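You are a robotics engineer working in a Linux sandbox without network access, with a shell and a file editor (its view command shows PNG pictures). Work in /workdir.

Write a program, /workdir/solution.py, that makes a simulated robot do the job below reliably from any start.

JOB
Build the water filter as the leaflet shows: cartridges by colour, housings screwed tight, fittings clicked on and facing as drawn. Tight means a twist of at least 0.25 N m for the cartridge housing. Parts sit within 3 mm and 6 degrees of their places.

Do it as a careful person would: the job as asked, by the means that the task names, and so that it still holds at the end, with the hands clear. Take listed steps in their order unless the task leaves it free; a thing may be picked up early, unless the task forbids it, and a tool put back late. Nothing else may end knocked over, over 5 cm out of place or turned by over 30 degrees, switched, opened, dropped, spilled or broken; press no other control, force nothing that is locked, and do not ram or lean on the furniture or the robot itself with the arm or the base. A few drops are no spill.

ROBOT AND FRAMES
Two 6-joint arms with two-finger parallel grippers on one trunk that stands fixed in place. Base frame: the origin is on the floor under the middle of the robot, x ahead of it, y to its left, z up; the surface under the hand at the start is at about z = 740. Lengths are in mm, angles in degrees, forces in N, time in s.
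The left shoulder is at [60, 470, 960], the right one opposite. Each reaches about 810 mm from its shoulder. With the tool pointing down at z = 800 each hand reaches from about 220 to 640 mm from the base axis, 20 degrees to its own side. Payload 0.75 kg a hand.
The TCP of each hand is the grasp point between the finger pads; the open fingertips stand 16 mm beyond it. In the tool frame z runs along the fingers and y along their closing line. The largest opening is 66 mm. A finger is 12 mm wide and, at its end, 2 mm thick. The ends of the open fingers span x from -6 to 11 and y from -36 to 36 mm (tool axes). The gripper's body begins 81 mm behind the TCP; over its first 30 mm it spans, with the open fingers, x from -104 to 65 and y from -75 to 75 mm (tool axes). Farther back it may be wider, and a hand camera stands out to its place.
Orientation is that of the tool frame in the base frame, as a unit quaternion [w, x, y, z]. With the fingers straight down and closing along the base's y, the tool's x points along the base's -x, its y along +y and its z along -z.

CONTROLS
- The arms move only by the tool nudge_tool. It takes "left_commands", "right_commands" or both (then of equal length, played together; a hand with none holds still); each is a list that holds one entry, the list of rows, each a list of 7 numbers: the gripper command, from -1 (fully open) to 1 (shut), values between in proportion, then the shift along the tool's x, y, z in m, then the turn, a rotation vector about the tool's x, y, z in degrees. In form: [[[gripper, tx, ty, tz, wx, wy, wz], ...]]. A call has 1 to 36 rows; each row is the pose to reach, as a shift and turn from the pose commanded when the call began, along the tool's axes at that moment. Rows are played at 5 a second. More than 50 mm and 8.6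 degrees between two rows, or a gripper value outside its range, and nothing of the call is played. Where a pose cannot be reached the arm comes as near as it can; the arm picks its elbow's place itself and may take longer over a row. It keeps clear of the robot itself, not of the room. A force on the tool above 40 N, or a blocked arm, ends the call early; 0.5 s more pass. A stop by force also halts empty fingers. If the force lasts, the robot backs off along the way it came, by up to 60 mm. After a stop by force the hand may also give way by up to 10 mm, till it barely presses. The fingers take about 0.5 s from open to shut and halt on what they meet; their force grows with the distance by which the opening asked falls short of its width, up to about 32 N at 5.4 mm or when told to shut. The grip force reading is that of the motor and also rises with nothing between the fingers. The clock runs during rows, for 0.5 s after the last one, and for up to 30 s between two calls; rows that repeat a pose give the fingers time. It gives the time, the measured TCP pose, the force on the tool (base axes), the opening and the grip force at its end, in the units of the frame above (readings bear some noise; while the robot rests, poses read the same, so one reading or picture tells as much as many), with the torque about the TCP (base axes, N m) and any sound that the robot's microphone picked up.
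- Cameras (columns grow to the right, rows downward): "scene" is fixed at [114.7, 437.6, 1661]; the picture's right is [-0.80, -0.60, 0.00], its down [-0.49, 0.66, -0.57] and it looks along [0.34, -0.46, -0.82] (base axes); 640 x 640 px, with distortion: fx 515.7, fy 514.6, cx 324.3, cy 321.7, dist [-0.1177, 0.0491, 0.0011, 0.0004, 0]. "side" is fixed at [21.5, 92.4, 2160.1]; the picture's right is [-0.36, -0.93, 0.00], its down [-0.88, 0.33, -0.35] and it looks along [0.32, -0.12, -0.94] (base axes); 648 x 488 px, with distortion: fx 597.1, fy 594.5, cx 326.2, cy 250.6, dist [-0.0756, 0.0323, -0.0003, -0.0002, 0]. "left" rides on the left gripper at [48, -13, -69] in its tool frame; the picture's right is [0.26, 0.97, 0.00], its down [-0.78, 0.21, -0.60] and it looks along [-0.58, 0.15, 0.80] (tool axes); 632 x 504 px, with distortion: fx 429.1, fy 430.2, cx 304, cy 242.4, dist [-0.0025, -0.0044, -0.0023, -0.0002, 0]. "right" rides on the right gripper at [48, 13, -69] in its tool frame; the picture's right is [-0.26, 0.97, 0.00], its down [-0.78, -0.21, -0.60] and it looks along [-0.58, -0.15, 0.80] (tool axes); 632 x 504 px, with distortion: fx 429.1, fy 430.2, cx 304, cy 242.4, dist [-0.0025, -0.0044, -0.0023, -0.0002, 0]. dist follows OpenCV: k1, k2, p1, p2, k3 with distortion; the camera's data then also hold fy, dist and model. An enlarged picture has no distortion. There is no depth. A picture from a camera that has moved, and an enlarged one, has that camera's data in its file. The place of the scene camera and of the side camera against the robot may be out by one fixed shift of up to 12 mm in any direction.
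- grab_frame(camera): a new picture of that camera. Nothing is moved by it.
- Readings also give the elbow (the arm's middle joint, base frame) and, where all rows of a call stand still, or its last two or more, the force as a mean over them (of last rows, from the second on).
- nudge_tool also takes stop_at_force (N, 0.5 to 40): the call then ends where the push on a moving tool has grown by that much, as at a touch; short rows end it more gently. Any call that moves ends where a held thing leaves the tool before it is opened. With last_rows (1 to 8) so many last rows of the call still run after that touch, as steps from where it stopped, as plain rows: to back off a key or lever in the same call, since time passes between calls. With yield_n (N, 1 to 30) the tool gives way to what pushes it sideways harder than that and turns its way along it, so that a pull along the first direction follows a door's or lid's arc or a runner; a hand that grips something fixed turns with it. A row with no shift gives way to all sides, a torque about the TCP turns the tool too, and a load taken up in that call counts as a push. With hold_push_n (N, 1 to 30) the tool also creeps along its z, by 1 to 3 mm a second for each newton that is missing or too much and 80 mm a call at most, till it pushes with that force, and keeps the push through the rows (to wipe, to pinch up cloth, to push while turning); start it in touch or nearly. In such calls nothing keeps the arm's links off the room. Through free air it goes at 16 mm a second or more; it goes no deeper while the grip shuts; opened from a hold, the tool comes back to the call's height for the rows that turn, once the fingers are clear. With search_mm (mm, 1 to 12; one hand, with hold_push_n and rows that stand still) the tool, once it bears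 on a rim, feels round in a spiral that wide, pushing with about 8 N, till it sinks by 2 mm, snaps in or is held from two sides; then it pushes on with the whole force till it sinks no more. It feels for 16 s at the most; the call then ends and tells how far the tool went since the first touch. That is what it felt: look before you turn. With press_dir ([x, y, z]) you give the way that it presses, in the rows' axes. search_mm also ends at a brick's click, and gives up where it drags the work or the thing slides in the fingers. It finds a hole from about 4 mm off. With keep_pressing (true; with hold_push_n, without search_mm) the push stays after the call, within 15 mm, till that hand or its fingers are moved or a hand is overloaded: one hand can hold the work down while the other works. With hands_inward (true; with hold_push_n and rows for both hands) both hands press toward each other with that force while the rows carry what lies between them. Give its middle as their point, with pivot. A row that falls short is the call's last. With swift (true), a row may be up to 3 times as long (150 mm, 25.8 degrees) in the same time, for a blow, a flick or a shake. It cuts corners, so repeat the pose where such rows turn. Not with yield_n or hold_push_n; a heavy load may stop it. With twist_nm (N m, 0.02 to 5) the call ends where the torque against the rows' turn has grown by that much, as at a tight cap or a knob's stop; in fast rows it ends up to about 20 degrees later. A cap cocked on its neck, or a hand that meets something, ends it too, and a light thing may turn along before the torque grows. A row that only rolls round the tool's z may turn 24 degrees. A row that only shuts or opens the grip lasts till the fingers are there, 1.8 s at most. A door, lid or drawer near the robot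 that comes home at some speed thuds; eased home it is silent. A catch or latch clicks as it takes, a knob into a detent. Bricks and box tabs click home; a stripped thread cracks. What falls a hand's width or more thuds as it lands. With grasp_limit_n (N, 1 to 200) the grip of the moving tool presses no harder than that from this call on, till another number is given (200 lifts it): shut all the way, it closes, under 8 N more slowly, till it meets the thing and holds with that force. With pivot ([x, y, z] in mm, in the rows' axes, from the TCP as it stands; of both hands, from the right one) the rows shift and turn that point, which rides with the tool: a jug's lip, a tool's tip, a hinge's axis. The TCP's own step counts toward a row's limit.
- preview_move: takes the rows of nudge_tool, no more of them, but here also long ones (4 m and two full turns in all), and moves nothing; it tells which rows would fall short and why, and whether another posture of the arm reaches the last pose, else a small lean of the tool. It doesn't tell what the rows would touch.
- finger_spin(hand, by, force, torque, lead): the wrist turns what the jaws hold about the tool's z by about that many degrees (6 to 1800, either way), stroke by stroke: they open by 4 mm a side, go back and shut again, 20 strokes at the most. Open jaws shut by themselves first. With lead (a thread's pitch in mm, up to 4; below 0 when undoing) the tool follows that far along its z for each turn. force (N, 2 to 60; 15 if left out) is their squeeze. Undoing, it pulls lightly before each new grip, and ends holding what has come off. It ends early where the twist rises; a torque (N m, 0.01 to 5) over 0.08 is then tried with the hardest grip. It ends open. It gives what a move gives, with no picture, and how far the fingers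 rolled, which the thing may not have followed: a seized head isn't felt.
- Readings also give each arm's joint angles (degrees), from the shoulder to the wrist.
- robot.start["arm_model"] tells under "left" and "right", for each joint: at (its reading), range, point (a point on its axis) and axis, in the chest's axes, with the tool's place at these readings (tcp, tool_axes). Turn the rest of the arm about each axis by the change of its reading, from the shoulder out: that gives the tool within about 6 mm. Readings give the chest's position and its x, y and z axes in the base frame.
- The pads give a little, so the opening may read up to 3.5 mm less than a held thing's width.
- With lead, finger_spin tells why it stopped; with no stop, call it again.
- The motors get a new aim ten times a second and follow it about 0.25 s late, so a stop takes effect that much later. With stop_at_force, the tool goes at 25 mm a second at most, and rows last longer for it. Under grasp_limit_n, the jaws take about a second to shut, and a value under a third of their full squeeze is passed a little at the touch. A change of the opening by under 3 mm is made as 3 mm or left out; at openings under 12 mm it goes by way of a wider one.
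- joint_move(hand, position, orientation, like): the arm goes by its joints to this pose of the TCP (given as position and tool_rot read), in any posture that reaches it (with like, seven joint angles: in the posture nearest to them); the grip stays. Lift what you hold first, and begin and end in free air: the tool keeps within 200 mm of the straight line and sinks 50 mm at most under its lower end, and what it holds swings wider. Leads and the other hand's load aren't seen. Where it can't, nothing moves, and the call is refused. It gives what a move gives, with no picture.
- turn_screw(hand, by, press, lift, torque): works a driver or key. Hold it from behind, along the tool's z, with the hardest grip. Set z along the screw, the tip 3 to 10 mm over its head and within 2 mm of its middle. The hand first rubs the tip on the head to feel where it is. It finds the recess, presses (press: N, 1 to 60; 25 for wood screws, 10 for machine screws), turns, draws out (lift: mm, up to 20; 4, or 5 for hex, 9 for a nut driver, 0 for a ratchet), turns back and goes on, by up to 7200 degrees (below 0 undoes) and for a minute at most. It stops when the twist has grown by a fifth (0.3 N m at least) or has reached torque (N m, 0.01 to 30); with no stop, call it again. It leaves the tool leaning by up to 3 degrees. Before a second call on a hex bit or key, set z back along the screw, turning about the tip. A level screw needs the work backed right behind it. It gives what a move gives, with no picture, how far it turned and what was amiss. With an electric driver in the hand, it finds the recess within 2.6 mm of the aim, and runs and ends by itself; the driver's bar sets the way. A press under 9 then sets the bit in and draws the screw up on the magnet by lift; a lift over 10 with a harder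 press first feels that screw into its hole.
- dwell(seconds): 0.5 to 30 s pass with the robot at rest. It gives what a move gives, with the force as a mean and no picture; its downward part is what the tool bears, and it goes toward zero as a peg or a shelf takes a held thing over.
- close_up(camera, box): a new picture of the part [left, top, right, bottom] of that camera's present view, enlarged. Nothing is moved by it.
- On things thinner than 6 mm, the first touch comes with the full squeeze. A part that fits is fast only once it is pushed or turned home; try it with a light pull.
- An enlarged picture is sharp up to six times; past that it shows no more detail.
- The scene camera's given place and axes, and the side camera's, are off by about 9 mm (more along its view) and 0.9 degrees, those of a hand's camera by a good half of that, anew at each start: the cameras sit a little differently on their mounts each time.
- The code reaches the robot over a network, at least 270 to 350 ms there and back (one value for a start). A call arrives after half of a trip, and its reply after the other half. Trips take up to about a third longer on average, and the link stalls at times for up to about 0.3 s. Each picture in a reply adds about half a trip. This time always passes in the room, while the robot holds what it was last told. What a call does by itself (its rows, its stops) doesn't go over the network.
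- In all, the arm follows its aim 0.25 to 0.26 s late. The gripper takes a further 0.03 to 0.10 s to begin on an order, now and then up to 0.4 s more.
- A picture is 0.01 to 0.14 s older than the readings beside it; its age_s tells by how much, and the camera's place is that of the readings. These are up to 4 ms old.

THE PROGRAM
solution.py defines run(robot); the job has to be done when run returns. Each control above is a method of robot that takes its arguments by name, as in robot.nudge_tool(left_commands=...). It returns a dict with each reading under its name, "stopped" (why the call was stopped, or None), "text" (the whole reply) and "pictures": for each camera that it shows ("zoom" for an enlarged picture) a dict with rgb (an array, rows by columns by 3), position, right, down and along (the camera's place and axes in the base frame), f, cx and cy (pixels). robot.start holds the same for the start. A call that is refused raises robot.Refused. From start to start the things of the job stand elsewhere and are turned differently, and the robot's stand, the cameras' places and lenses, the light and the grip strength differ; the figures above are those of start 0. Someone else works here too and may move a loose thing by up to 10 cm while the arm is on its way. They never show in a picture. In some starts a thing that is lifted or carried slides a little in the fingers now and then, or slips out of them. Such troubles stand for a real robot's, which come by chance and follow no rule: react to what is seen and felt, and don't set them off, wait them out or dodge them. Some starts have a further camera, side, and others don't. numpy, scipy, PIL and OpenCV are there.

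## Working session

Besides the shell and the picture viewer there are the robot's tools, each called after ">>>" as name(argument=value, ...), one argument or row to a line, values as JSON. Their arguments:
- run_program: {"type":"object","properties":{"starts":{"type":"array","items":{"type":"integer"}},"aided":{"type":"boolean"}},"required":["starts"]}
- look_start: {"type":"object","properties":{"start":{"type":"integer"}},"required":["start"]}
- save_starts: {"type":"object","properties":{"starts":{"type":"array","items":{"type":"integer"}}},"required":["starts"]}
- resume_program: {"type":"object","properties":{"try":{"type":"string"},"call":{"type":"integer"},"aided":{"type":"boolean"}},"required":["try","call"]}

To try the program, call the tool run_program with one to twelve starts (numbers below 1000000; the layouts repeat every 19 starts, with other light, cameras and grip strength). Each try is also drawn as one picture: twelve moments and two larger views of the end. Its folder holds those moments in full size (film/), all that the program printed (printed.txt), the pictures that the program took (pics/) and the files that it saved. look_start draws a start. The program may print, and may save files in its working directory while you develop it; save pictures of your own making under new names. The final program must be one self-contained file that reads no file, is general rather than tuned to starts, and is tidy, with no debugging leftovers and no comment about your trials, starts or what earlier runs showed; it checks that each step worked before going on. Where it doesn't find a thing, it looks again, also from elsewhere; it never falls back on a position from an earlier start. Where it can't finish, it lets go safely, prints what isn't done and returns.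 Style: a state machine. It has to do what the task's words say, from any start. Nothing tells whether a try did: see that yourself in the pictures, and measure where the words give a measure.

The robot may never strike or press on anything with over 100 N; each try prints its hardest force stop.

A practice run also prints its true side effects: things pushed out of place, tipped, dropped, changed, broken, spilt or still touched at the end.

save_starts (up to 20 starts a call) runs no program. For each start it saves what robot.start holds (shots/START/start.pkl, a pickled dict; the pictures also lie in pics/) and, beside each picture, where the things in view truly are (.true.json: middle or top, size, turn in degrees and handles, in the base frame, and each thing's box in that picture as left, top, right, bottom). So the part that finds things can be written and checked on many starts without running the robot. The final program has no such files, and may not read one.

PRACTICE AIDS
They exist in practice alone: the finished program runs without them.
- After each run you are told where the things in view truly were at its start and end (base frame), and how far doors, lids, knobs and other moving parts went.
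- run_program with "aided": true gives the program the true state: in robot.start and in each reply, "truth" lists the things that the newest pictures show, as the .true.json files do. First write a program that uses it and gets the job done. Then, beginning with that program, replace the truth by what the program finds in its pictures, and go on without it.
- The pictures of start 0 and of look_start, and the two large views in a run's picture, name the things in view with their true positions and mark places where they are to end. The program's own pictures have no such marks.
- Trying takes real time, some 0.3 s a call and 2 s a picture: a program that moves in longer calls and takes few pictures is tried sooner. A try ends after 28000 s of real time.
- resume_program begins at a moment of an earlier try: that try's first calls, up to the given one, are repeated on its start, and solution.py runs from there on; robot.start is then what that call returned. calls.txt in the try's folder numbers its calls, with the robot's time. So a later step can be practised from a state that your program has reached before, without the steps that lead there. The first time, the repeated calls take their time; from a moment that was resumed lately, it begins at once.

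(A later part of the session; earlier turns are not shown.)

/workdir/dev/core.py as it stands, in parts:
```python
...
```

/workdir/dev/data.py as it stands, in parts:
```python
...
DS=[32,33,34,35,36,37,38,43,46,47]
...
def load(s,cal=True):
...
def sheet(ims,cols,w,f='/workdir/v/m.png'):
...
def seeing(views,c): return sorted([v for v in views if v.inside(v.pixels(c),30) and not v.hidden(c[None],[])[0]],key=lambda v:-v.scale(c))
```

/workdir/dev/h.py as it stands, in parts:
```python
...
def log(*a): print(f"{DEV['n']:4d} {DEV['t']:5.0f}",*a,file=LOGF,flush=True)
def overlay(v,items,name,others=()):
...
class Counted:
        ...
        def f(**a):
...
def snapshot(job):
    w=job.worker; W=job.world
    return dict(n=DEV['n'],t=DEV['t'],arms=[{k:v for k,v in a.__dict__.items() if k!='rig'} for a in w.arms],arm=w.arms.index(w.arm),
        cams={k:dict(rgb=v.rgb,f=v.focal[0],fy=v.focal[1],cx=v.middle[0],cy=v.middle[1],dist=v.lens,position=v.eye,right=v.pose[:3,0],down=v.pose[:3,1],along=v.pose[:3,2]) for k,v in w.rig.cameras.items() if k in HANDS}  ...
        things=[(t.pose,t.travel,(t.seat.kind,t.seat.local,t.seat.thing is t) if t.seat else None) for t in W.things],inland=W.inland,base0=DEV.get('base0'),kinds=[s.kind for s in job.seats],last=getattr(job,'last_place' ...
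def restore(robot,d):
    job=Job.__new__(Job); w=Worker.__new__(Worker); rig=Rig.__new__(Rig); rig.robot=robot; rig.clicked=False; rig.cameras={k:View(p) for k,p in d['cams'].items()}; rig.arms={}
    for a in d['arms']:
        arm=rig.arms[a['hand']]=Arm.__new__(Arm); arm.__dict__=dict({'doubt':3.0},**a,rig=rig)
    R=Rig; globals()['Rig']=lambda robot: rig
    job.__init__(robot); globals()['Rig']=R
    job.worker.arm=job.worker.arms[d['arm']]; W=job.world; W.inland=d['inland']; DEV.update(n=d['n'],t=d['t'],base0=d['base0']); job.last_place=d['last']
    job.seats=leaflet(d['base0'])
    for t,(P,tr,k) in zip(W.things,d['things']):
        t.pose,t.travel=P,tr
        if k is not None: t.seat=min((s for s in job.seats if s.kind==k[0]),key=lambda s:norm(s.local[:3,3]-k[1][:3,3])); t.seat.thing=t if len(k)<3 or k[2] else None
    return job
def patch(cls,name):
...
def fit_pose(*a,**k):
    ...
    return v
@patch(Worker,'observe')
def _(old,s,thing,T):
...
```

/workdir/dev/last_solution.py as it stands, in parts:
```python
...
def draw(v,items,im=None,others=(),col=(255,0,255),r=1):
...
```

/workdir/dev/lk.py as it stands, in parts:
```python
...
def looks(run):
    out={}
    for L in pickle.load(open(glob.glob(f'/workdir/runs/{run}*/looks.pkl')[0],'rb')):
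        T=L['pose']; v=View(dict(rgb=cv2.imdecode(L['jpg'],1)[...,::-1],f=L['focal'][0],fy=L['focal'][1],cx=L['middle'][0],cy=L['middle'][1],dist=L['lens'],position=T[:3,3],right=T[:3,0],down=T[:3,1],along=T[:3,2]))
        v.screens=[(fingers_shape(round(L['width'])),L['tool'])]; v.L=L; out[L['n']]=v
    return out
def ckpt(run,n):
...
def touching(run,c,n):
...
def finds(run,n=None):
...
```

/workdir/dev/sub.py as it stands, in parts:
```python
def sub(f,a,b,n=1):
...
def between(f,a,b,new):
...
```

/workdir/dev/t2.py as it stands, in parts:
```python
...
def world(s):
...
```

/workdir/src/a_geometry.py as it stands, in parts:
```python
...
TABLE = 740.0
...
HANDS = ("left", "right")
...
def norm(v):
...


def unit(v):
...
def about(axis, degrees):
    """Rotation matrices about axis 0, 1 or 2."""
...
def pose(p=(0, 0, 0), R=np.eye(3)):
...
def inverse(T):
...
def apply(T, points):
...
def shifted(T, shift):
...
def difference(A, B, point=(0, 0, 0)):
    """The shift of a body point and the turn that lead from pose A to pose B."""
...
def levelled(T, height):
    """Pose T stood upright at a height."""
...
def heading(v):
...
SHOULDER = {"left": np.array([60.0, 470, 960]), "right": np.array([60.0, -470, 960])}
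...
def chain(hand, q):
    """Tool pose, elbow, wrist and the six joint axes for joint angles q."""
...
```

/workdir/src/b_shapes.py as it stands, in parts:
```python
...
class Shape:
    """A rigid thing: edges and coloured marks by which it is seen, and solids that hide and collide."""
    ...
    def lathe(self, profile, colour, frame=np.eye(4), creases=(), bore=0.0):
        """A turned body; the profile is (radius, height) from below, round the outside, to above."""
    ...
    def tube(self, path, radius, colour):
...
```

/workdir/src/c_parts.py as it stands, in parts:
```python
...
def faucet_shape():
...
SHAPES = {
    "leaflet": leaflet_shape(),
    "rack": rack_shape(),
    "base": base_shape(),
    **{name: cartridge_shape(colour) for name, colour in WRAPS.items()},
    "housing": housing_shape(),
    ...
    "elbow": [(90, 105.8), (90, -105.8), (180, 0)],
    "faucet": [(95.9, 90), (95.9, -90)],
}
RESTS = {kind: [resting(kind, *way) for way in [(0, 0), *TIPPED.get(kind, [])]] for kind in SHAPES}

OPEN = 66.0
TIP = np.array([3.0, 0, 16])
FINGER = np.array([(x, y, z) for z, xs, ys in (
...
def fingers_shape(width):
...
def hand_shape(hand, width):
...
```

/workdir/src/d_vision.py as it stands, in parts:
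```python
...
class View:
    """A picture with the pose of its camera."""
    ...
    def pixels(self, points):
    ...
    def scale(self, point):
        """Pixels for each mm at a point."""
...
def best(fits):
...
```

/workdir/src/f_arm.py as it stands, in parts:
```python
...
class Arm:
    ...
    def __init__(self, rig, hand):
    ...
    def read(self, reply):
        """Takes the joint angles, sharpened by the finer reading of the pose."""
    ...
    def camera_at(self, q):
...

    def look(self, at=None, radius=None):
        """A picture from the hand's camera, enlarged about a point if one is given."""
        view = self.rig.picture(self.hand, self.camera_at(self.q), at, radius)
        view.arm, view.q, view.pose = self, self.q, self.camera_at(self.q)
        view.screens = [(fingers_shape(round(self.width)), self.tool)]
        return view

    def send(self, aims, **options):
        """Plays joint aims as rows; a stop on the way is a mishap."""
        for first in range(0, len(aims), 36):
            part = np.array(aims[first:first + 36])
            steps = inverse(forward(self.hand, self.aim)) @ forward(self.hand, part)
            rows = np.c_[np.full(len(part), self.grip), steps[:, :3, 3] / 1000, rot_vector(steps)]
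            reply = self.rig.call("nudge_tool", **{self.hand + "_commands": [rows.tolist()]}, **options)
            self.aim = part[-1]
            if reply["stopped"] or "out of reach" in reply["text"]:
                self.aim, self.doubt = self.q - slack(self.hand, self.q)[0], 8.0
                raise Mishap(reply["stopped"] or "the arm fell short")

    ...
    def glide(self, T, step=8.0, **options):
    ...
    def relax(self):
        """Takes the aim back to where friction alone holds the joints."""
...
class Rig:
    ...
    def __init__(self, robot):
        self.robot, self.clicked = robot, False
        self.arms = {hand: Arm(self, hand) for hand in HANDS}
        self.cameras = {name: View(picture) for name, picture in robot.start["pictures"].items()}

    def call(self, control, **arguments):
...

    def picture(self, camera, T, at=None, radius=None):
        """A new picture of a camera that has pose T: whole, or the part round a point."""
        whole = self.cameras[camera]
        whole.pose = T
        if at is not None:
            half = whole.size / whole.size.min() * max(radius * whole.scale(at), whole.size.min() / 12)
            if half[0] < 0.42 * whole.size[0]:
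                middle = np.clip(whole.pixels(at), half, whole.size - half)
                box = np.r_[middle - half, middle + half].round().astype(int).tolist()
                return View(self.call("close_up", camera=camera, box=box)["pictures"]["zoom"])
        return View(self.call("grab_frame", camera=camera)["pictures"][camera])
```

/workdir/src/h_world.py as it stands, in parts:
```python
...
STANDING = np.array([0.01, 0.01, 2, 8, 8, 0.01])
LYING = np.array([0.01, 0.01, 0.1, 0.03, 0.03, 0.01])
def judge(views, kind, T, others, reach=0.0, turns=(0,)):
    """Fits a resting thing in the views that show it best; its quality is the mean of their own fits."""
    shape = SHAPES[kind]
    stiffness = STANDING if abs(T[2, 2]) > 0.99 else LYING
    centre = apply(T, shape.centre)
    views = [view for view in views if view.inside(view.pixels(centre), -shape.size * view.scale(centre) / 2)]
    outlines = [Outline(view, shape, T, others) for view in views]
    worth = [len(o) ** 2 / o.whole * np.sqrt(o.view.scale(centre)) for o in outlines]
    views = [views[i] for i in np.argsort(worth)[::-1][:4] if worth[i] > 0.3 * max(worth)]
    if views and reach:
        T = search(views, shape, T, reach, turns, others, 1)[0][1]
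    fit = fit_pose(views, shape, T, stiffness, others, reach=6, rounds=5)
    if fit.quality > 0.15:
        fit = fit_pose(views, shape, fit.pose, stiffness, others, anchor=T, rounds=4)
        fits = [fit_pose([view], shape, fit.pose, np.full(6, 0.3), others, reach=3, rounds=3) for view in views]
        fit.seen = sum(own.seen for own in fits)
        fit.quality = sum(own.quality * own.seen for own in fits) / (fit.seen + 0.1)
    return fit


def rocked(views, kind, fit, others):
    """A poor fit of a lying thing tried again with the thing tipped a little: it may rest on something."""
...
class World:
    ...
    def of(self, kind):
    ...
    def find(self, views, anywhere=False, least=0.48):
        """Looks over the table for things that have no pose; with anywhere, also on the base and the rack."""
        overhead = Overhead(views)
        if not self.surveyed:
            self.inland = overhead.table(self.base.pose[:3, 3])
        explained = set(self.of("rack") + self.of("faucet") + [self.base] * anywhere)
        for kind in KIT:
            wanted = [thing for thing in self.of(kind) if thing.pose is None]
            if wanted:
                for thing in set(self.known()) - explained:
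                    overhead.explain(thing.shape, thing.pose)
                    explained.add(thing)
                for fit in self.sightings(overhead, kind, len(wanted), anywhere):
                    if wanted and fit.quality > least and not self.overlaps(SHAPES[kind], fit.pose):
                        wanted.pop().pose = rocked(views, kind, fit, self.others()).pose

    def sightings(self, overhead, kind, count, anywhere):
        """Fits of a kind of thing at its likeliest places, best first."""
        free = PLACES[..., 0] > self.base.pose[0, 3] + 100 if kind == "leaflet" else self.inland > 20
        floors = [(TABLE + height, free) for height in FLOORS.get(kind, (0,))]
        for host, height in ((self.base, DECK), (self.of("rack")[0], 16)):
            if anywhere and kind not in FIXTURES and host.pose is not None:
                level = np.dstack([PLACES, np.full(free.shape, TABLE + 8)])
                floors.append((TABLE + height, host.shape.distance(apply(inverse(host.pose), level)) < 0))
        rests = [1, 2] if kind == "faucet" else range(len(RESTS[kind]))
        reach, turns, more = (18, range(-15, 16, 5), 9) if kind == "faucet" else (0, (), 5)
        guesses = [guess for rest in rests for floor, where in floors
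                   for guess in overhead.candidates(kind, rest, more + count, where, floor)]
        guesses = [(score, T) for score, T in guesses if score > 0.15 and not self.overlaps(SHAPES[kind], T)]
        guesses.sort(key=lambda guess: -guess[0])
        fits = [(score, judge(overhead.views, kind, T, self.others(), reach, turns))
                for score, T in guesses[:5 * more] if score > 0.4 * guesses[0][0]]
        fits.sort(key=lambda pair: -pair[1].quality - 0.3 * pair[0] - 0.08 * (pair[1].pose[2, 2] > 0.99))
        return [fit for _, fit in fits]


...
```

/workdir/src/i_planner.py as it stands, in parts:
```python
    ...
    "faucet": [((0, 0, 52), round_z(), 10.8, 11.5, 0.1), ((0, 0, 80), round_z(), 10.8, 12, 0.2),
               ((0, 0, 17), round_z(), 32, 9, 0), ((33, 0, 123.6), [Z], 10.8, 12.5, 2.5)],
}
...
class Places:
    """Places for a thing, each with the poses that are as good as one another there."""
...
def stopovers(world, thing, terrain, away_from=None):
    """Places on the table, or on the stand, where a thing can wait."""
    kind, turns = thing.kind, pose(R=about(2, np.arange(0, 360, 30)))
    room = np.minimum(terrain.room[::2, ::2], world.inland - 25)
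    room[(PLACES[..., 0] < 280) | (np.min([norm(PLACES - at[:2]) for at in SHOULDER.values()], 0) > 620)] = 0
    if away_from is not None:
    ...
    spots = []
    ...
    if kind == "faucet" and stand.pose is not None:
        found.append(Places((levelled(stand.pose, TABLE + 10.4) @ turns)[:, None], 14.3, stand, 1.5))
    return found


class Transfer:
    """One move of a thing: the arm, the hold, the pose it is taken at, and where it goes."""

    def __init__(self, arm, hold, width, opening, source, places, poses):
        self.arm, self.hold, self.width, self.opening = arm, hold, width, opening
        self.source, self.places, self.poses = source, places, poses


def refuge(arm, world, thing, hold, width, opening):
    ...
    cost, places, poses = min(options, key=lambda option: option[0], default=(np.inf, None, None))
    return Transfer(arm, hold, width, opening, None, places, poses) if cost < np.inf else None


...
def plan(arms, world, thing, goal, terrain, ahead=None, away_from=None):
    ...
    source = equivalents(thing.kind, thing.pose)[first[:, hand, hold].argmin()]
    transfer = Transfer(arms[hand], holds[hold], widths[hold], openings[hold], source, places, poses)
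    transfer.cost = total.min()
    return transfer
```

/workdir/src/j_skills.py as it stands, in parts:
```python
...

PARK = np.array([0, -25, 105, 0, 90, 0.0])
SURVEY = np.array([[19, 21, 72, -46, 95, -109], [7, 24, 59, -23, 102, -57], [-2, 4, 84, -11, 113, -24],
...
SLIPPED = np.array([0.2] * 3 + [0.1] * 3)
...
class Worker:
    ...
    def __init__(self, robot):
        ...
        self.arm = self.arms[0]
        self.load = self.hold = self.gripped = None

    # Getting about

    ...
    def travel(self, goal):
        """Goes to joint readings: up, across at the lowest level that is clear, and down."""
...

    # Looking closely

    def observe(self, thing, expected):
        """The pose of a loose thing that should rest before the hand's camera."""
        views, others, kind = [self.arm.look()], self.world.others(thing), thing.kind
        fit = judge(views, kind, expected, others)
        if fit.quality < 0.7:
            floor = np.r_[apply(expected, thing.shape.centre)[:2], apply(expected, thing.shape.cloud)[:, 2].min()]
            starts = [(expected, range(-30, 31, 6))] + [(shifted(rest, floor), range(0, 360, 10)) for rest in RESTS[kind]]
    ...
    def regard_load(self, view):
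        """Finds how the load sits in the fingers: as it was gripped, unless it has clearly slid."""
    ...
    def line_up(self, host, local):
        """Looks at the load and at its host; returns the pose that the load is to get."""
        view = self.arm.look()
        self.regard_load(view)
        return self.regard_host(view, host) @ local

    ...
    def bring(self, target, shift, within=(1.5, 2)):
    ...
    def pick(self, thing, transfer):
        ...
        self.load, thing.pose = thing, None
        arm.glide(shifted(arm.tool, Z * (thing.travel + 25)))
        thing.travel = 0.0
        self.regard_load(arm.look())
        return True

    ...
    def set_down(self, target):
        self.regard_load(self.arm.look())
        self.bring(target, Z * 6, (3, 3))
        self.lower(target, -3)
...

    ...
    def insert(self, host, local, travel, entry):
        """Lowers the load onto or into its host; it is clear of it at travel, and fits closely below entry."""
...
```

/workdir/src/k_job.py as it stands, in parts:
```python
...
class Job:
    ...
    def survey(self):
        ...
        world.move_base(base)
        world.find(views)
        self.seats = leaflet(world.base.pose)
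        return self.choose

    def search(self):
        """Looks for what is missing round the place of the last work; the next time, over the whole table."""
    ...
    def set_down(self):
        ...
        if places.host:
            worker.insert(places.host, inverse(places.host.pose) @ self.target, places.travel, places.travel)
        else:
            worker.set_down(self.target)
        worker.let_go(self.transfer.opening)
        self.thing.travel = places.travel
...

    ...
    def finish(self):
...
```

View /workdir/v/m.png

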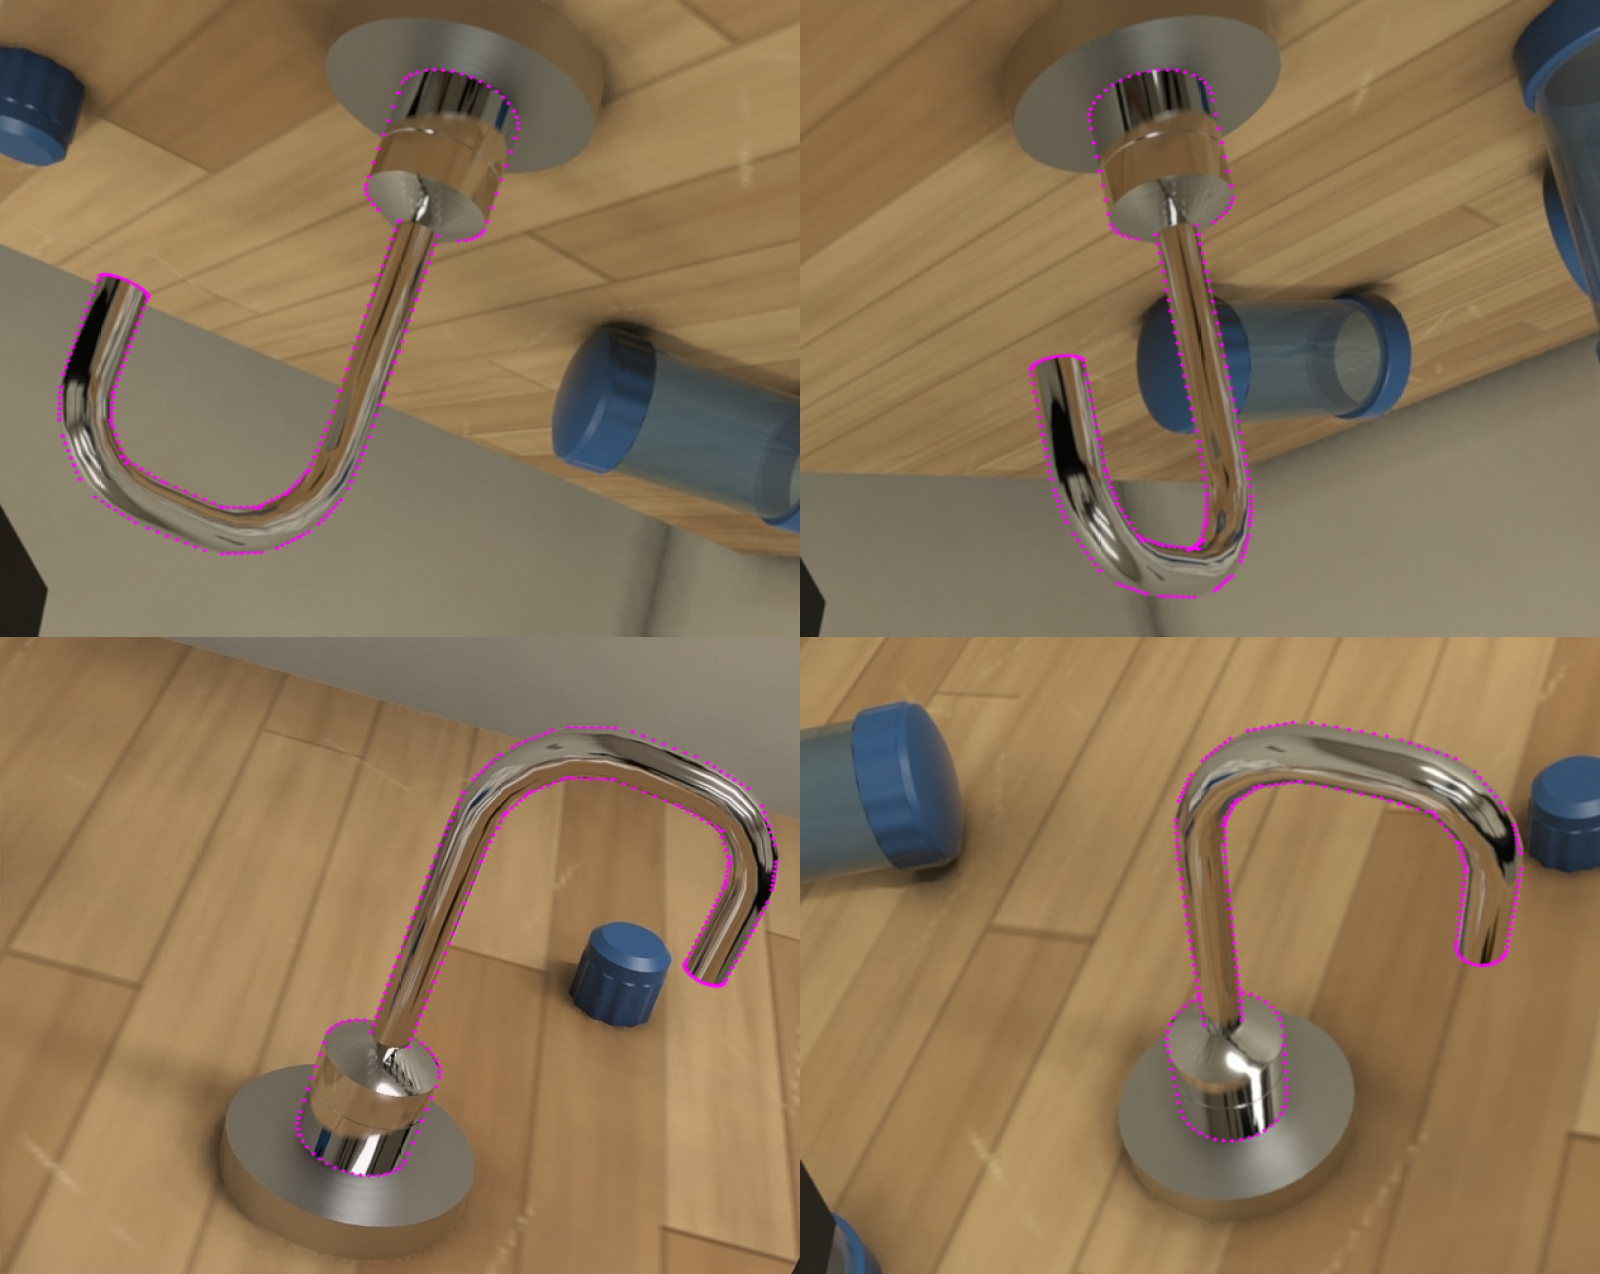

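```bash
cd /workdir; python3 - <<'E'
import sys; sys.path.insert(0,'dev')
from sub import *
between('src/c_parts.py','def faucet_shape():','def leaflet_shape','''def faucet_shape():
    path = [(0, 32.6), (0, 96), (1.2, 103.1), (5.5, 112), (13.5, 119.9), (24.8, 124.4), (33, 124.8), (44, 124.8),
            (54.7, 123), (62.4, 114.9), (65, 107), (65, 84.6)]
    return (Shape().lathe([(7.2, 3), (7.2, 0), (15.3, 0), (15.8, 0.5), (15.8, 28), (5.3, 32.6)], "chrome", creases=[1])
            .tube([(x, 0, z) for x, z in path], 5.3, "chrome")
            .lathe([(5.3, -1), (5.3, 0), (0, 0)], "chrome", pose([65, 0, 84.6], about(0, 180))).finish())


''')
E
cat dev/sub.py; grep -n -A12 "def faucet_shape" src/c_parts.py; cat > /tmp/a.py <<'E'
import sys; sys.path.insert(0,'/workdir/dev')
from lk import *
from data import *
S=SHAPES['faucet']
for s in DS:
    if s in (32,34,37,46):
        views,_,_=finds(f'038_start{s}'); W=ckpt(f'038_start{s}',int(sorted(glob.glob(f'runs/038_start{s}/c0*.pkl'))[0][-8:-4]))[1]; th=[(t.kind,t.pose) for t in W.things]
    else:
        _,views,arms,tr,base=load(s); W=pickle.load(open(f'dev/world{s}.pkl','rb')); th=W if isinstance(W,list) else W[0] if isinstance(W,tuple) else W
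    if not isinstance(th,list): print(type(th), list(th)[:3]); break
    P=[p for k,p in th if k=='faucet'][0]; oth=[(SHAPES[k],p) for k,p in th if k!='faucet' and p is not None]
    c=apply(P,S.centre); V=seeing(views,c)[:6]; f=fit_pose(V,S,P,np.full(6,.003),oth,reach=5); f=fit_pose(V,S,f.pose,np.full(6,.003),oth,reach=3); T=f.pose
    st=[p for k,p in th if k=='stand'][0]
    print(s,f'q{f.quality:.2f}',len(V),'at',T[:2,3].round(),'hd',heading(T[:3,2]).round(),'up in faucet: x %.1f z %.1f side %d'%(np.degrees(T[2,0]),np.degrees(T[2,2]),np.sign(T[2,1])),'h',(apply(T,[[0,0,28],[0,0,96],[44,0,124.8],[65,0,85]])[:,2]-TABLE).round(1),'stand',st[:2,3].round())
E
python3 /tmp/a.py
```

```text
def sub(f,a,b,n=1):
    f=f if f.startswith('/') else '/workdir/'+f
    s=open(f).read(); assert a in s,(f,a); assert n!=1 or s.count(a)==1,(f,a,s.count(a)); open(f,'w').write(s.replace(a,b))
def between(f,a,b,new):
    s=open(f).read(); assert s.count(a)==1,(a,s.count(a)); i=s.index(a); j=s.index(b,i+1) if b else len(s); open(f,'w').write(s[:i]+new+s[j:])
65:def faucet_shape():
66-    path = [(0, 32.6), (0, 96), (1.2, 103.1), (5.5, 112), (13.5, 119.9), (24.8, 124.4), (33, 124.8), (44, 124.8),
67-            (54.7, 123), (62.4, 114.9), (65, 107), (65, 84.6)]
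68-    return (Shape().lathe([(7.2, 3), (7.2, 0), (15.3, 0), (15.8, 0.5), (15.8, 28), (5.3, 32.6)], "chrome", creases=[1])
69-            .tube([(x, 0, z) for x, z in path], 5.3, "chrome")
70-            .lathe([(5.3, -1), (5.3, 0), (0, 0)], "chrome", pose([65, 0, 84.6], about(0, 180))).finish())
71-
72-
73-def leaflet_shape():
74-    card = [(0, 210, 0), (0, -210, 0), (150, -210, 268), (150, 210, 268)]
75-    shape = Shape(12.0).patch(card, "white")
76-    shape.solids.append(Hull(card + [(193, y, 0) for y in (210, -210)]))
77-    return shape.finish()
32 q0.69 5 at [ 451. -489.] hd 49.0 up in faucet: x -0.1 z -5.7 side 1 h [15.5  8.7  5.8  9.7] stand [ 418. -328.]
33 q0.61 6 at [ 484. -322.] hd -92.0 up in faucet: x -1.2 z -7.4 side 1 h [20.1 11.3  6.7 11.3] stand [ 465. -285.]
34 q0.74 4 at [ 408. -350.] hd 165.0 up in faucet: x 0.0 z -6.6 side 1 h [16.4  8.5  5.2  9.8] stand [ 505. -481.]
35 q0.71 6 at [ 558. -537.] hd 167.0 up in faucet: x 0.4 z -6.4 side 1 h [14.8  7.3  4.4  8.9] stand [ 456. -428.]
36 q0.70 6 at [ 528. -480.] hd 50.0 up in faucet: x 9.1 z -7.5 side 1 h [14.9  6.   9.2 17.7] stand [ 528. -395.]
37 q0.82 4 at [ 462. -394.] hd -157.0 up in faucet: x -8.9 z 0.8 side 1 h [17.  18.  11.6  7.8] stand [ 425. -346.]
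38 q0.73 6 at [ 388. -280.] hd -136.0 up in faucet: x 0.5 z -6.5 side 1 h [15.4  7.7  4.8  9.5] stand [ 435. -428.]
43 q0.74 6 at [ 427. -424.] hd 107.0 up in faucet: x 16.0 z -7.5 side 1 h [15.   6.1 14.6 25.7] stand [ 500. -485.]
46 q0.74 4 at [ 320. -237.] hd -93.0 up in faucet: x 11.3 z -8.3 side 1 h [15.6  5.7 10.2 20.1] stand [ 382. -314.]
47 q0.70 6 at [ 599. -478.] hd 109.0 up in faucet: x -0.7 z 0.0 side 1 h [17.2 17.2 16.7 16.5] stand [ 534. -397.]
```

```bash
cd /workdir; cat > /tmp/a.py <<'E'
import sys; sys.path.insert(0,'/workdir/dev')
from lk import *
from data import *
touching('038_start37',92,109); touching('038_start37',92,134)
Ls=looks('038_start37'); S=SHAPES['faucet']; ims=[]
for n in (95,100,103,105,111,136):
    v=Ls[n]; L=v.L; P=L['load'][1] if L['load'] else [p for k,p in L['things'] if k=='faucet'][0]
    g=apply(inverse(P)@L['tool'],TIP*.75)
    f=fit_pose([v],S,P,SLIPPED/3,pivot=g); print(n,f'{f.quality:.2f}',difference(inverse(L['tool'])@P,inverse(L['tool'])@f.pose,g),g, 'up',f.pose[2,:3])
    ims.append(draw(v,[(S,f.pose)],draw(v,[(S,P)],r=1.5),col=(0,255,0),r=1.5))
sheet(ims,3,530)
for s in range(19):
    e=np.array(json.load(open(f'shots/{s}/pics/000_scene.json'))['position']); out=[]
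    for q in ([0,-25,105,0,90,0.],[60,-25,105,0,90,0.],[0,-50,125,0,90,0]):
        T,el,wr,_=chain('left',q); pts=np.vstack([np.linspace(SHOULDER['left'],el,10),np.linspace(el,wr,10),np.linspace(wr,T[:3,3],8)])
        out.append(min(norm(np.cross(pts-e,unit(np.array(p)-e))).min() for p in product((350,450,600),(-500,-150,200),(780,))).round())
    print(s,e.round().tolist(),out,end='; ')
print(T[:3,3],el)
E
python3 /tmp/a.py | sed 's/np.float64//g'
```

```text
tcp [ 420.46 -335.81  813.25] z [ 0.39 -0.67 -0.64] x [ 0.33 -0.55  0.77]
table 53.3 [-104.  -26.  -95.]
tcp [ 422.83 -335.66  817.11] z [ 0.39 -0.68 -0.61] x [ 0.31 -0.53  0.79]
table 53.3 [-104.  -26.  -95.]
95 0.75 [ 0.83 -1.3  -0.98 -2.02 -0.06 -0.96] [ 0.39 34.39 80.15] up [-0.12  0.99  0.01]
100 0.81 [ 0.92 -0.08 -1.17 -0.08 -1.29  0.13] [ 0.04  1.34 48.72] up [-0.12  0.99 -0.02]
103 0.78 [ 1.58  0.23 -1.95 -0.19 -0.58 -0.03] [ 0.1   0.63 48.98] up [-0.    0.01  1.  ]
105 0.76 [ 0.59  0.36 -1.7  -0.7   0.1   0.53] [-0.04  1.   48.54] up [0.01 0.   1.  ]
111 0.81 [ 0.72  0.25 -1.55 -0.06 -0.72 -0.05] [-0.07  1.08 48.55] up [-0.01  0.01  1.  ]
136 0.73 [-0.35  0.48 -0.62 -0.83 -0.87 -0.12] [ 0.19  0.02 48.49] up [-0.01  0.01  1.  ]
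0 [115.0, 438.0, 1661.0] [(123.0), (66.0), (140.0)]; 1 [709.0, 393.0, 1693.0] [(257.0), (272.0), (327.0)]; 2 [262.0, 802.0, 1498.0] [(4.0), (117.0), (102.0)]; 3 [597.0, 817.0, 1574.0] [(134.0), (259.0), (234.0)]; 4 [583.0, 423.0, 1624.0] [(220.0), (245.0), (293.0)]; 5 [663.0, 444.0, 1695.0] [(233.0), (261.0), (307.0)]; 6 [719.0, 446.0, 1634.0] [(246.0), (280.0), (321.0)]; 7 [627.0, 557.0, 1432.0] [(194.0), (286.0), (284.0)]; 8 [651.0, 811.0, 1484.0] [(163.0), (285.0), (258.0)]; 9 [851.0, 664.0, 1924.0] [(223.0), (284.0), (305.0)]; 10 [592.0, 668.0, 1387.0] [(160.0), (278.0), (257.0)]; 11 [712.0, 783.0, 1954.0] [(171.0), (262.0), (262.0)]; 12 [648.0, 836.0, 1854.0] [(144.0), (263.0), (241.0)]; 13 [772.0, 468.0, 1703.0] [(251.0), (285.0), (326.0)]; 14 [208.0, 775.0, 1478.0] [(7.0), (83.0), (77.0)]; 15 [-18.0, 332.0, 1691.0] [(193.0), (1.0), (197.0)]; 16 [717.0, 736.0, 1423.0] [(202.0), (316.0), (291.0)]; 17 [198.0, 460.0, 1715.0] [(119.0), (109.0), (164.0)]; 18 [601.0, 752.0, 1406.0] [(155.0), (276.0), (251.0)]; [ 210.24  470.   1083.45] [-131.25  470.   1198.8 ]
```

View /workdir/v/m.png

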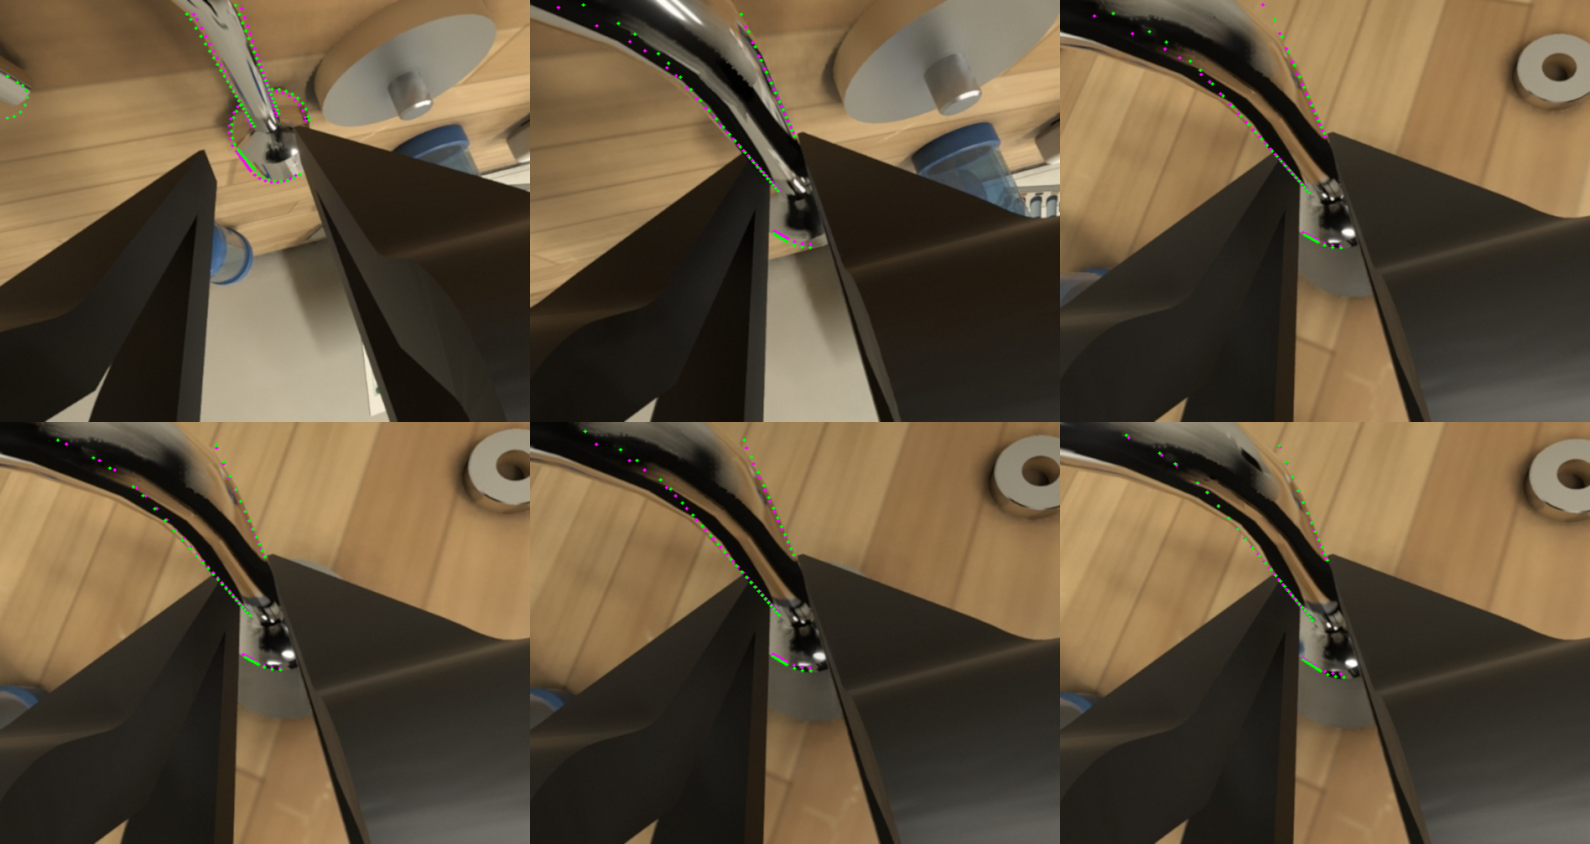

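```bash
cd /workdir; python3 - <<'E'
import sys; sys.path.insert(0,'dev')
from sub import *
sub('src/c_parts.py','"faucet": [(95.9, 90), (95.9, -90)],','"faucet": [(96.4, 90), (96.4, -90)],')
sub('src/c_parts.py','''for kind in SHAPES}
''','''for kind in SHAPES}
ON_STAND = pose(Z * 10.4)
LEANING = pose(Z * 1.8, about(1, 4.5))
''')
sub('src/h_world.py','''    stiffness = STANDING if abs(T[2, 2]) > 0.99 else LYING''','''    stiffness = STANDING if abs(T[2, 2]) > 0.99 and kind != "faucet" else LYING''')
sub('src/h_world.py','''        guesses.sort(key=lambda guess: -guess[0])
''','''        guesses.sort(key=lambda guess: -guess[0])
        stand = self.of("stand")[0].pose
        if kind == "faucet" and stand is not None:
            guesses[1:1] = [(0.5, stand @ ON_STAND @ pose(R=about(2, turn)) @ LEANING) for turn in range(0, 360, 20)]
''')
sub('src/h_world.py','''                        wanted.pop().pose = rocked(views, kind, fit, self.others()).pose
''','''                        thing = wanted.pop()
                        thing.pose = rocked(views, kind, fit, self.others()).pose
                        if kind == "faucet" and thing.pose[2, 2] > 0.9:
                            thing.travel = STAND_PIN
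''')
sub('src/c_parts.py','ON_STAND = pose(Z * 10.4)\n','ON_STAND, STAND_PIN = pose(Z * 10.4), 14.3\n')
sub('src/i_planner.py','Places((levelled(stand.pose, TABLE + 10.4) @ turns)[:, None], 14.3, stand, 1.5)','Places((levelled(stand.pose, TABLE) @ ON_STAND @ turns)[:, None], STAND_PIN, stand, 1.5)')
sub('src/i_planner.py','''    def __init__(self, arm, hold, width, opening, source, places, poses):
        self.arm, self.hold, self.width, self.opening = arm, hold, width, opening
        self.source, self.places, self.poses = source, places, poses''','''    def __init__(self, arm, hold, width, opening, source, places, poses, cost):
        self.arm, self.hold, self.width, self.opening = arm, hold, width, opening
        self.source, self.places, self.poses, self.cost = source, places, poses, cost''')
sub('src/i_planner.py','None, places, poses) if cost','None, places, poses, cost) if cost')
sub('src/i_planner.py','''    transfer = Transfer(arms[hand], holds[hold], widths[hold], openings[hold], source, places, poses)
    transfer.cost = total.min()
    return transfer''','''    return Transfer(arms[hand], holds[hold], widths[hold], openings[hold], source, places, poses, total.min())''')
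sub('src/i_planner.py','((33, 0, 123.6), [Z], 10.8','((33, 0, 124.8), [Z], 10.8')
# arms
between('src/f_arm.py','    def look(self, at=None','    def send','''    def look(self):
        """A picture from the hand's camera."""
        view = View(self.rig.call("grab_frame", camera=self.hand)["pictures"][self.hand])
        view.arm, view.q, view.pose = self, self.q, self.camera_at(self.q)
        view.screens = [(fingers_shape(round(self.width)), self.tool)]
        return view

''')
sub('src/f_arm.py','''        self.cameras = {name: View(picture) for name, picture in robot.start["pictures"].items()}''','''        self.scene = View(robot.start["pictures"]["scene"])''')
between('src/f_arm.py','    def picture(self','@@END@@' and None,'''    def overlook(self, point, radius):
        """An enlarged picture from the scene camera of what lies round a point."""
        scene = self.scene
        half = scene.size * np.clip(radius * scene.scale(point) / scene.size.min(), 1 / 12, 0.45)
        middle = np.clip(scene.pixels(point), half, scene.size - half)
        box = np.r_[middle - half, middle + half].round().astype(int).tolist()
        view = View(self.call("close_up", camera="scene", box=box)["pictures"]["zoom"])
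        view.pose, view.screens = scene.pose, [(arm.shape, arm.tool) for arm in self.arms.values()]
        return view
''')
s=open('src/g_calibration.py').read()+'''

def calibrate_scene(rig, base, others):
    """Finds from the base where the scene camera truly is; tells whether that has worked."""
    shape, stiffness = SHAPES["base"], np.array([0.004] * 3 + [1.2] * 3)
    view = rig.overlook(apply(base, shape.centre), 230)
    fit = best(fit_pose([view], shape, T, stiffness, reach=8, anchor=base)
               for _, T in search([view], shape, base, 70, (-2, 0, 2)))
    others = [(other, fit.pose @ inverse(base) @ T) for other, T in others]
    fit = fit_pose([view], shape, fit.pose, stiffness, others, anchor=base)
    if fit.quality > 0.45:
        rig.scene.pose = base @ inverse(fit.pose) @ view.pose
    return fit.quality > 0.45
'''
open('src/g_calibration.py','w').write(s)
# skills
sub('src/j_skills.py','PARK = np.array([0, -25, 105, 0, 90, 0.0])','PARK = np.array([0, -50, 125, 0, 90, 0.0])')
sub('src/j_skills.py','''        self.load = self.hold = self.gripped = None
''','''        self.load = self.hold = self.gripped = None
        self.scene_known = False
''')
sub('src/j_skills.py','''    # Looking closely
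''','''    # Looking closely

    def view_load(self):
        """A picture of the load. The faucet's thin, mirroring tube is better seen from afar."""
        if self.load.kind == "faucet" and self.scene_known:
            return self.rig.overlook(apply(self.load_pose, Z * 50), 120)
        return self.arm.look()
''')
sub('src/j_skills.py','''        view = self.arm.look()
        self.regard_load(view)''','''        view = self.view_load()
        self.regard_load(view)''')
sub('src/j_skills.py','''        arm.glide(shifted(arm.tool, Z * (thing.travel + 25)))
        thing.travel = 0.0
        self.regard_load(arm.look())''','''        if thing.travel and source[2, 2] > 0.99:
            arm.glide(levelled(source, source[2, 3] + 2) @ self.hold, free=False)
        arm.glide(shifted(arm.tool, Z * (thing.travel + 25)))
        thing.travel = 0.0
        self.regard_load(self.view_load())''')
sub('src/j_skills.py','''        self.regard_load(self.arm.look())
        self.bring(target, Z * 6''','''        self.regard_load(self.view_load())
        self.bring(target, Z * 6''')
sub('src/k_job.py','''        world.find(views)
        self.seats''','''        world.find(views)
        worker.travel(PARK)
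        worker.scene_known = calibrate_scene(worker.rig, world.base.pose, world.others(world.base))
        self.seats''')
sub('src/k_job.py','''            worker.insert(places.host, inverse(places.host.pose) @ self.target, places.travel, places.travel)
        else:
            worker.set_down(self.target)
''','''            local = inverse(places.host.pose) @ self.target
            self.target = worker.insert(places.host, local, places.travel, places.travel) @ LEANING
            worker.arm.relax()
        else:
            worker.set_down(self.target)
''')
# harness
sub('dev/h.py',"""        cams={k:dict(rgb=v.rgb,f=v.focal[0],fy=v.focal[1],cx=v.middle[0],cy=v.middle[1],dist=v.lens,position=v.eye,right=v.pose[:3,0],down=v.pose[:3,1],along=v.pose[:3,2]) for k,v in w.rig.cameras.items() if k in HANDS} if not DEV.get('cams') else DEV['cams'],
""","""        scene=[dict(rgb=v.rgb[:16,:16],f=v.focal[0],fy=v.focal[1],cx=v.middle[0],cy=v.middle[1],dist=v.lens,position=v.eye,right=v.pose[:3,0],down=v.pose[:3,1],along=v.pose[:3,2],size=v.size,known=w.scene_known) for v in [w.rig.scene]][0],
""")
sub('dev/h.py',"rig.cameras={k:View(p) for k,p in d['cams'].items()}; rig.arms={}","rig.scene=View(d['scene']); rig.scene.size=d['scene']['size']; rig.arms={}")
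sub('dev/h.py',"    job.worker.arm=job.worker.arms[d['arm']];","    job.worker.scene_known=d['scene']['known']; job.worker.arm=job.worker.arms[d['arm']];")
sub('dev/h.py',"""@patch(Worker,'observe')""","""@patch(Rig,'overlook')
def _(old,r,*a):
    LAST.clear(); LAST['view']=v=old(r,*a); w=DEV.get('worker'); s=w.arm
    LOOKS.append(dict(n=DEV['n'],far=True,hand=s.hand,pose=v.pose,tool=s.tool,width=s.width,jpg=cv2.imencode('.jpg',v.rgb[...,::-1],[cv2.IMWRITE_JPEG_QUALITY,97])[1],focal=v.focal,middle=v.middle,lens=v.lens,things=[(t.kind,t.pose) for t in w.world.things],load=(w.load.kind,w.load_pose) if w.load else None))
    return v
_cs=calibrate_scene
def calibrate_scene(rig,base,oth):
    T=rig.scene.pose; ok=_cs(rig,base,oth); f=LAST['fits'][-1]; log(f'scene {ok} q{f.quality:.2f} s{f.seen:.2f}',difference(T,rig.scene.pose)); overlay(LAST['view'],[(SHAPES['base'],f.pose)],'scene'); return ok
@patch(Worker,'observe')""")
sub('dev/lk.py',"v.screens=[(fingers_shape(round(L['width'])),L['tool'])]; v.L=L","v.screens=[(hand_shape(L['hand'],round(L['width'])) if L.get('far') else fingers_shape(round(L['width'])),L['tool'])]; v.L=L")
E
tail -15 src/f_arm.py; cat > dev/cfg.json <<'E'
{"mishaps":3,"kinds":["collar","cap","faucet"]}
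E
dev/build.sh dev/h.py; dev/lg.sh 038_start34 70 400 | grep "TRANSFER\|turn\|locate\|TIGHTEN\|SEEK\|MISHAP" | cut -c1-150
```

```text
        self.clicked |= "snap" in reply["text"] or "click" in reply["text"]
        for arm in self.arms.values():
            if arm.hand + "_position" in reply:
                arm.read(reply)
        return reply

    def overlook(self, point, radius):
        """An enlarged picture from the scene camera of what lies round a point."""
        scene = self.scene
        half = scene.size * np.clip(radius * scene.scale(point) / scene.size.min(), 1 / 12, 0.45)
        middle = np.clip(scene.pixels(point), half, scene.size - half)
        box = np.r_[middle - half, middle + half].round().astype(int).tolist()
        view = View(self.call("close_up", camera="scene", box=box)["pictures"]["zoom"])
        view.pose, view.screens = scene.pose, [(arm.shape, arm.tool) for arm in self.arms.values()]
        return view
2447 solution.py
70 TRANSFER housing right from [511. -395. 796.] tilt 0 lean 30 w 55.0 -> SEAT [563. -73. 778.] tilt 0 lean 30 cost 0.7
91 TIGHTEN
102 turn (9, False) [9 9 15] F [-12.7 -15.5 3.5] lean 35.0 [563.5 -71.1 882.4] [-1.2 -2.1 -0.9]
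109 turn (9, False) [8 9 16] F [-11. -12.4 3.9] lean 35.0 [560.6 -73.7 882.4] [-2.6 1.4 -0.9]
116 turn (9, False) [12 8 18] F [-7.3 -9.9 2.7] lean 35.0 [558.6 -76. 882.4] [-4.6 4.3 -1.8]
125 turn (9, False) [2 6 12] F [-11.3 -10.7 2.9] lean 35.0 [555.8 -75.6 882.4] [-4.7 4.1 -3.1]
134 turn (9, False) [7 4 11] F [-9.1 -9.6 3.1] lean 35.0 [553.8 -75.6 882.4] [-5.5 4. -0.8]
148 turn (9, False) [15 14 8 7 6 9 12 11 13] F [-9.4 -9. 2.7] lean 35.0 [550.8 -75.7 882.4] [-5.4 4.4 -2.]
161 turn (9, False) [13 10 4 7 5 9 15 10 12] F [-7.7 -8.1 1.6] lean 35.0 [547.8 -75.2 882.4] [-3.3 4.4 -0.7]
173 turn (7, True) [15 12 7 4 14 32 45 78] F [-6.8 -9.4 3.3] lean 35.0 [546.4 -74.7 882.4] [-3.7 3.7 0.1]
180 locate q0.82 s1.15 [-12. 2. 0.2 0. 0.1 4.1] moved
180 TRANSFER housing right from [596. -395. 796.] tilt 0 lean 10 w 55.0 -> SEAT [548. -155. 778.] tilt 0 lean 10 cost 0.1
201 TIGHTEN
212 turn (12, False) [10 2 10 11] F [-5.4 -8. -0.5] lean 20.0 [547.4 -154.6 883.1] [1.7 -1.7 0.2]
223 turn (12, False) [13 6 7 11] F [-7. -7.2 0.4] lean 20.0 [546.7 -156.8 883.1] [-0.7 1.8 -0.9]
232 turn (12, False) [11 -1 11 13] F [-9.5 -8.5 0.9] lean 20.0 [547.6 -157.1 883.1] [-1.6 2.6 -2.]
240 turn (12, False) [8 4 7 10] F [-7.8 -7.5 0.7] lean 20.0 [548. -157.3 883.1] [-1.1 1.8 -0.8]
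256 turn (12, False) [11 12 5 9 6 6 6 5 1 11 10 10] F [-7.1 -6.5 1.] lean 20.0 [547.7 -157.9 883.1] [-1.8 3.1 -0.5]
272 turn (12, False) [11 10 10 8 9 10 4 6 10 7 19 28] F [-2.8 -3.8 1.] lean 20.0 [547.8 -157.8 883.1] [-2.5 3. -1.6]
278 turn (1, True) [41 50] F [14.5 6.1 0.7] lean 20.0 [547.6 -158. 883.1] [-1.1 -1.4 0]
285 locate q0.83 s0.73 [-1. -1. 0.6 -0.1 0.1 -0.2] 
285 TRANSFER housing right from [672. -522. 767.] tilt 90 lean 33 w 50.5 -> SEAT [552. -239. 779.] tilt 0 lean 75 cost 4.3
310 TIGHTEN
323 turn (18, False) [10 11 8 8 4 11] F [0.8 0.1 -4.] lean 0.0 [549.9 -240.4 883.5] [-0.5 -0.3 -1.6]
335 turn (18, False) [3 6 5 11 10 6] F [-2.4 0.2 -13.3] lean 0.0 [549.9 -240.7 883.5] [-2. 0.2 -2.7]
348 turn (18, False) [2 8 8 6 8 4] F [-8.5 -4.2 -5.5] lean 0.0 [549.9 -240.7 883.5] [-1.7 -0.3 -0.4]
371 turn (18, False) [6 5 9 7 4 5 9 6 2 8 1 9 8 8 9 9 27 37] F [-4.5 -2. -11.6] lean 0.0 [549.9 -240.9 883.5] [-1. -0.3 -1.5]
378 turn (0, True) [88] F [-6.2 -3.7 0.7] lean 0.0 [549.9 -240.9 883.5] [-0.4 0.1 -1.6]
385 locate q0.73 s0.30 [-1.9 -2.5 0. 0. 0. -0.7] moved
```

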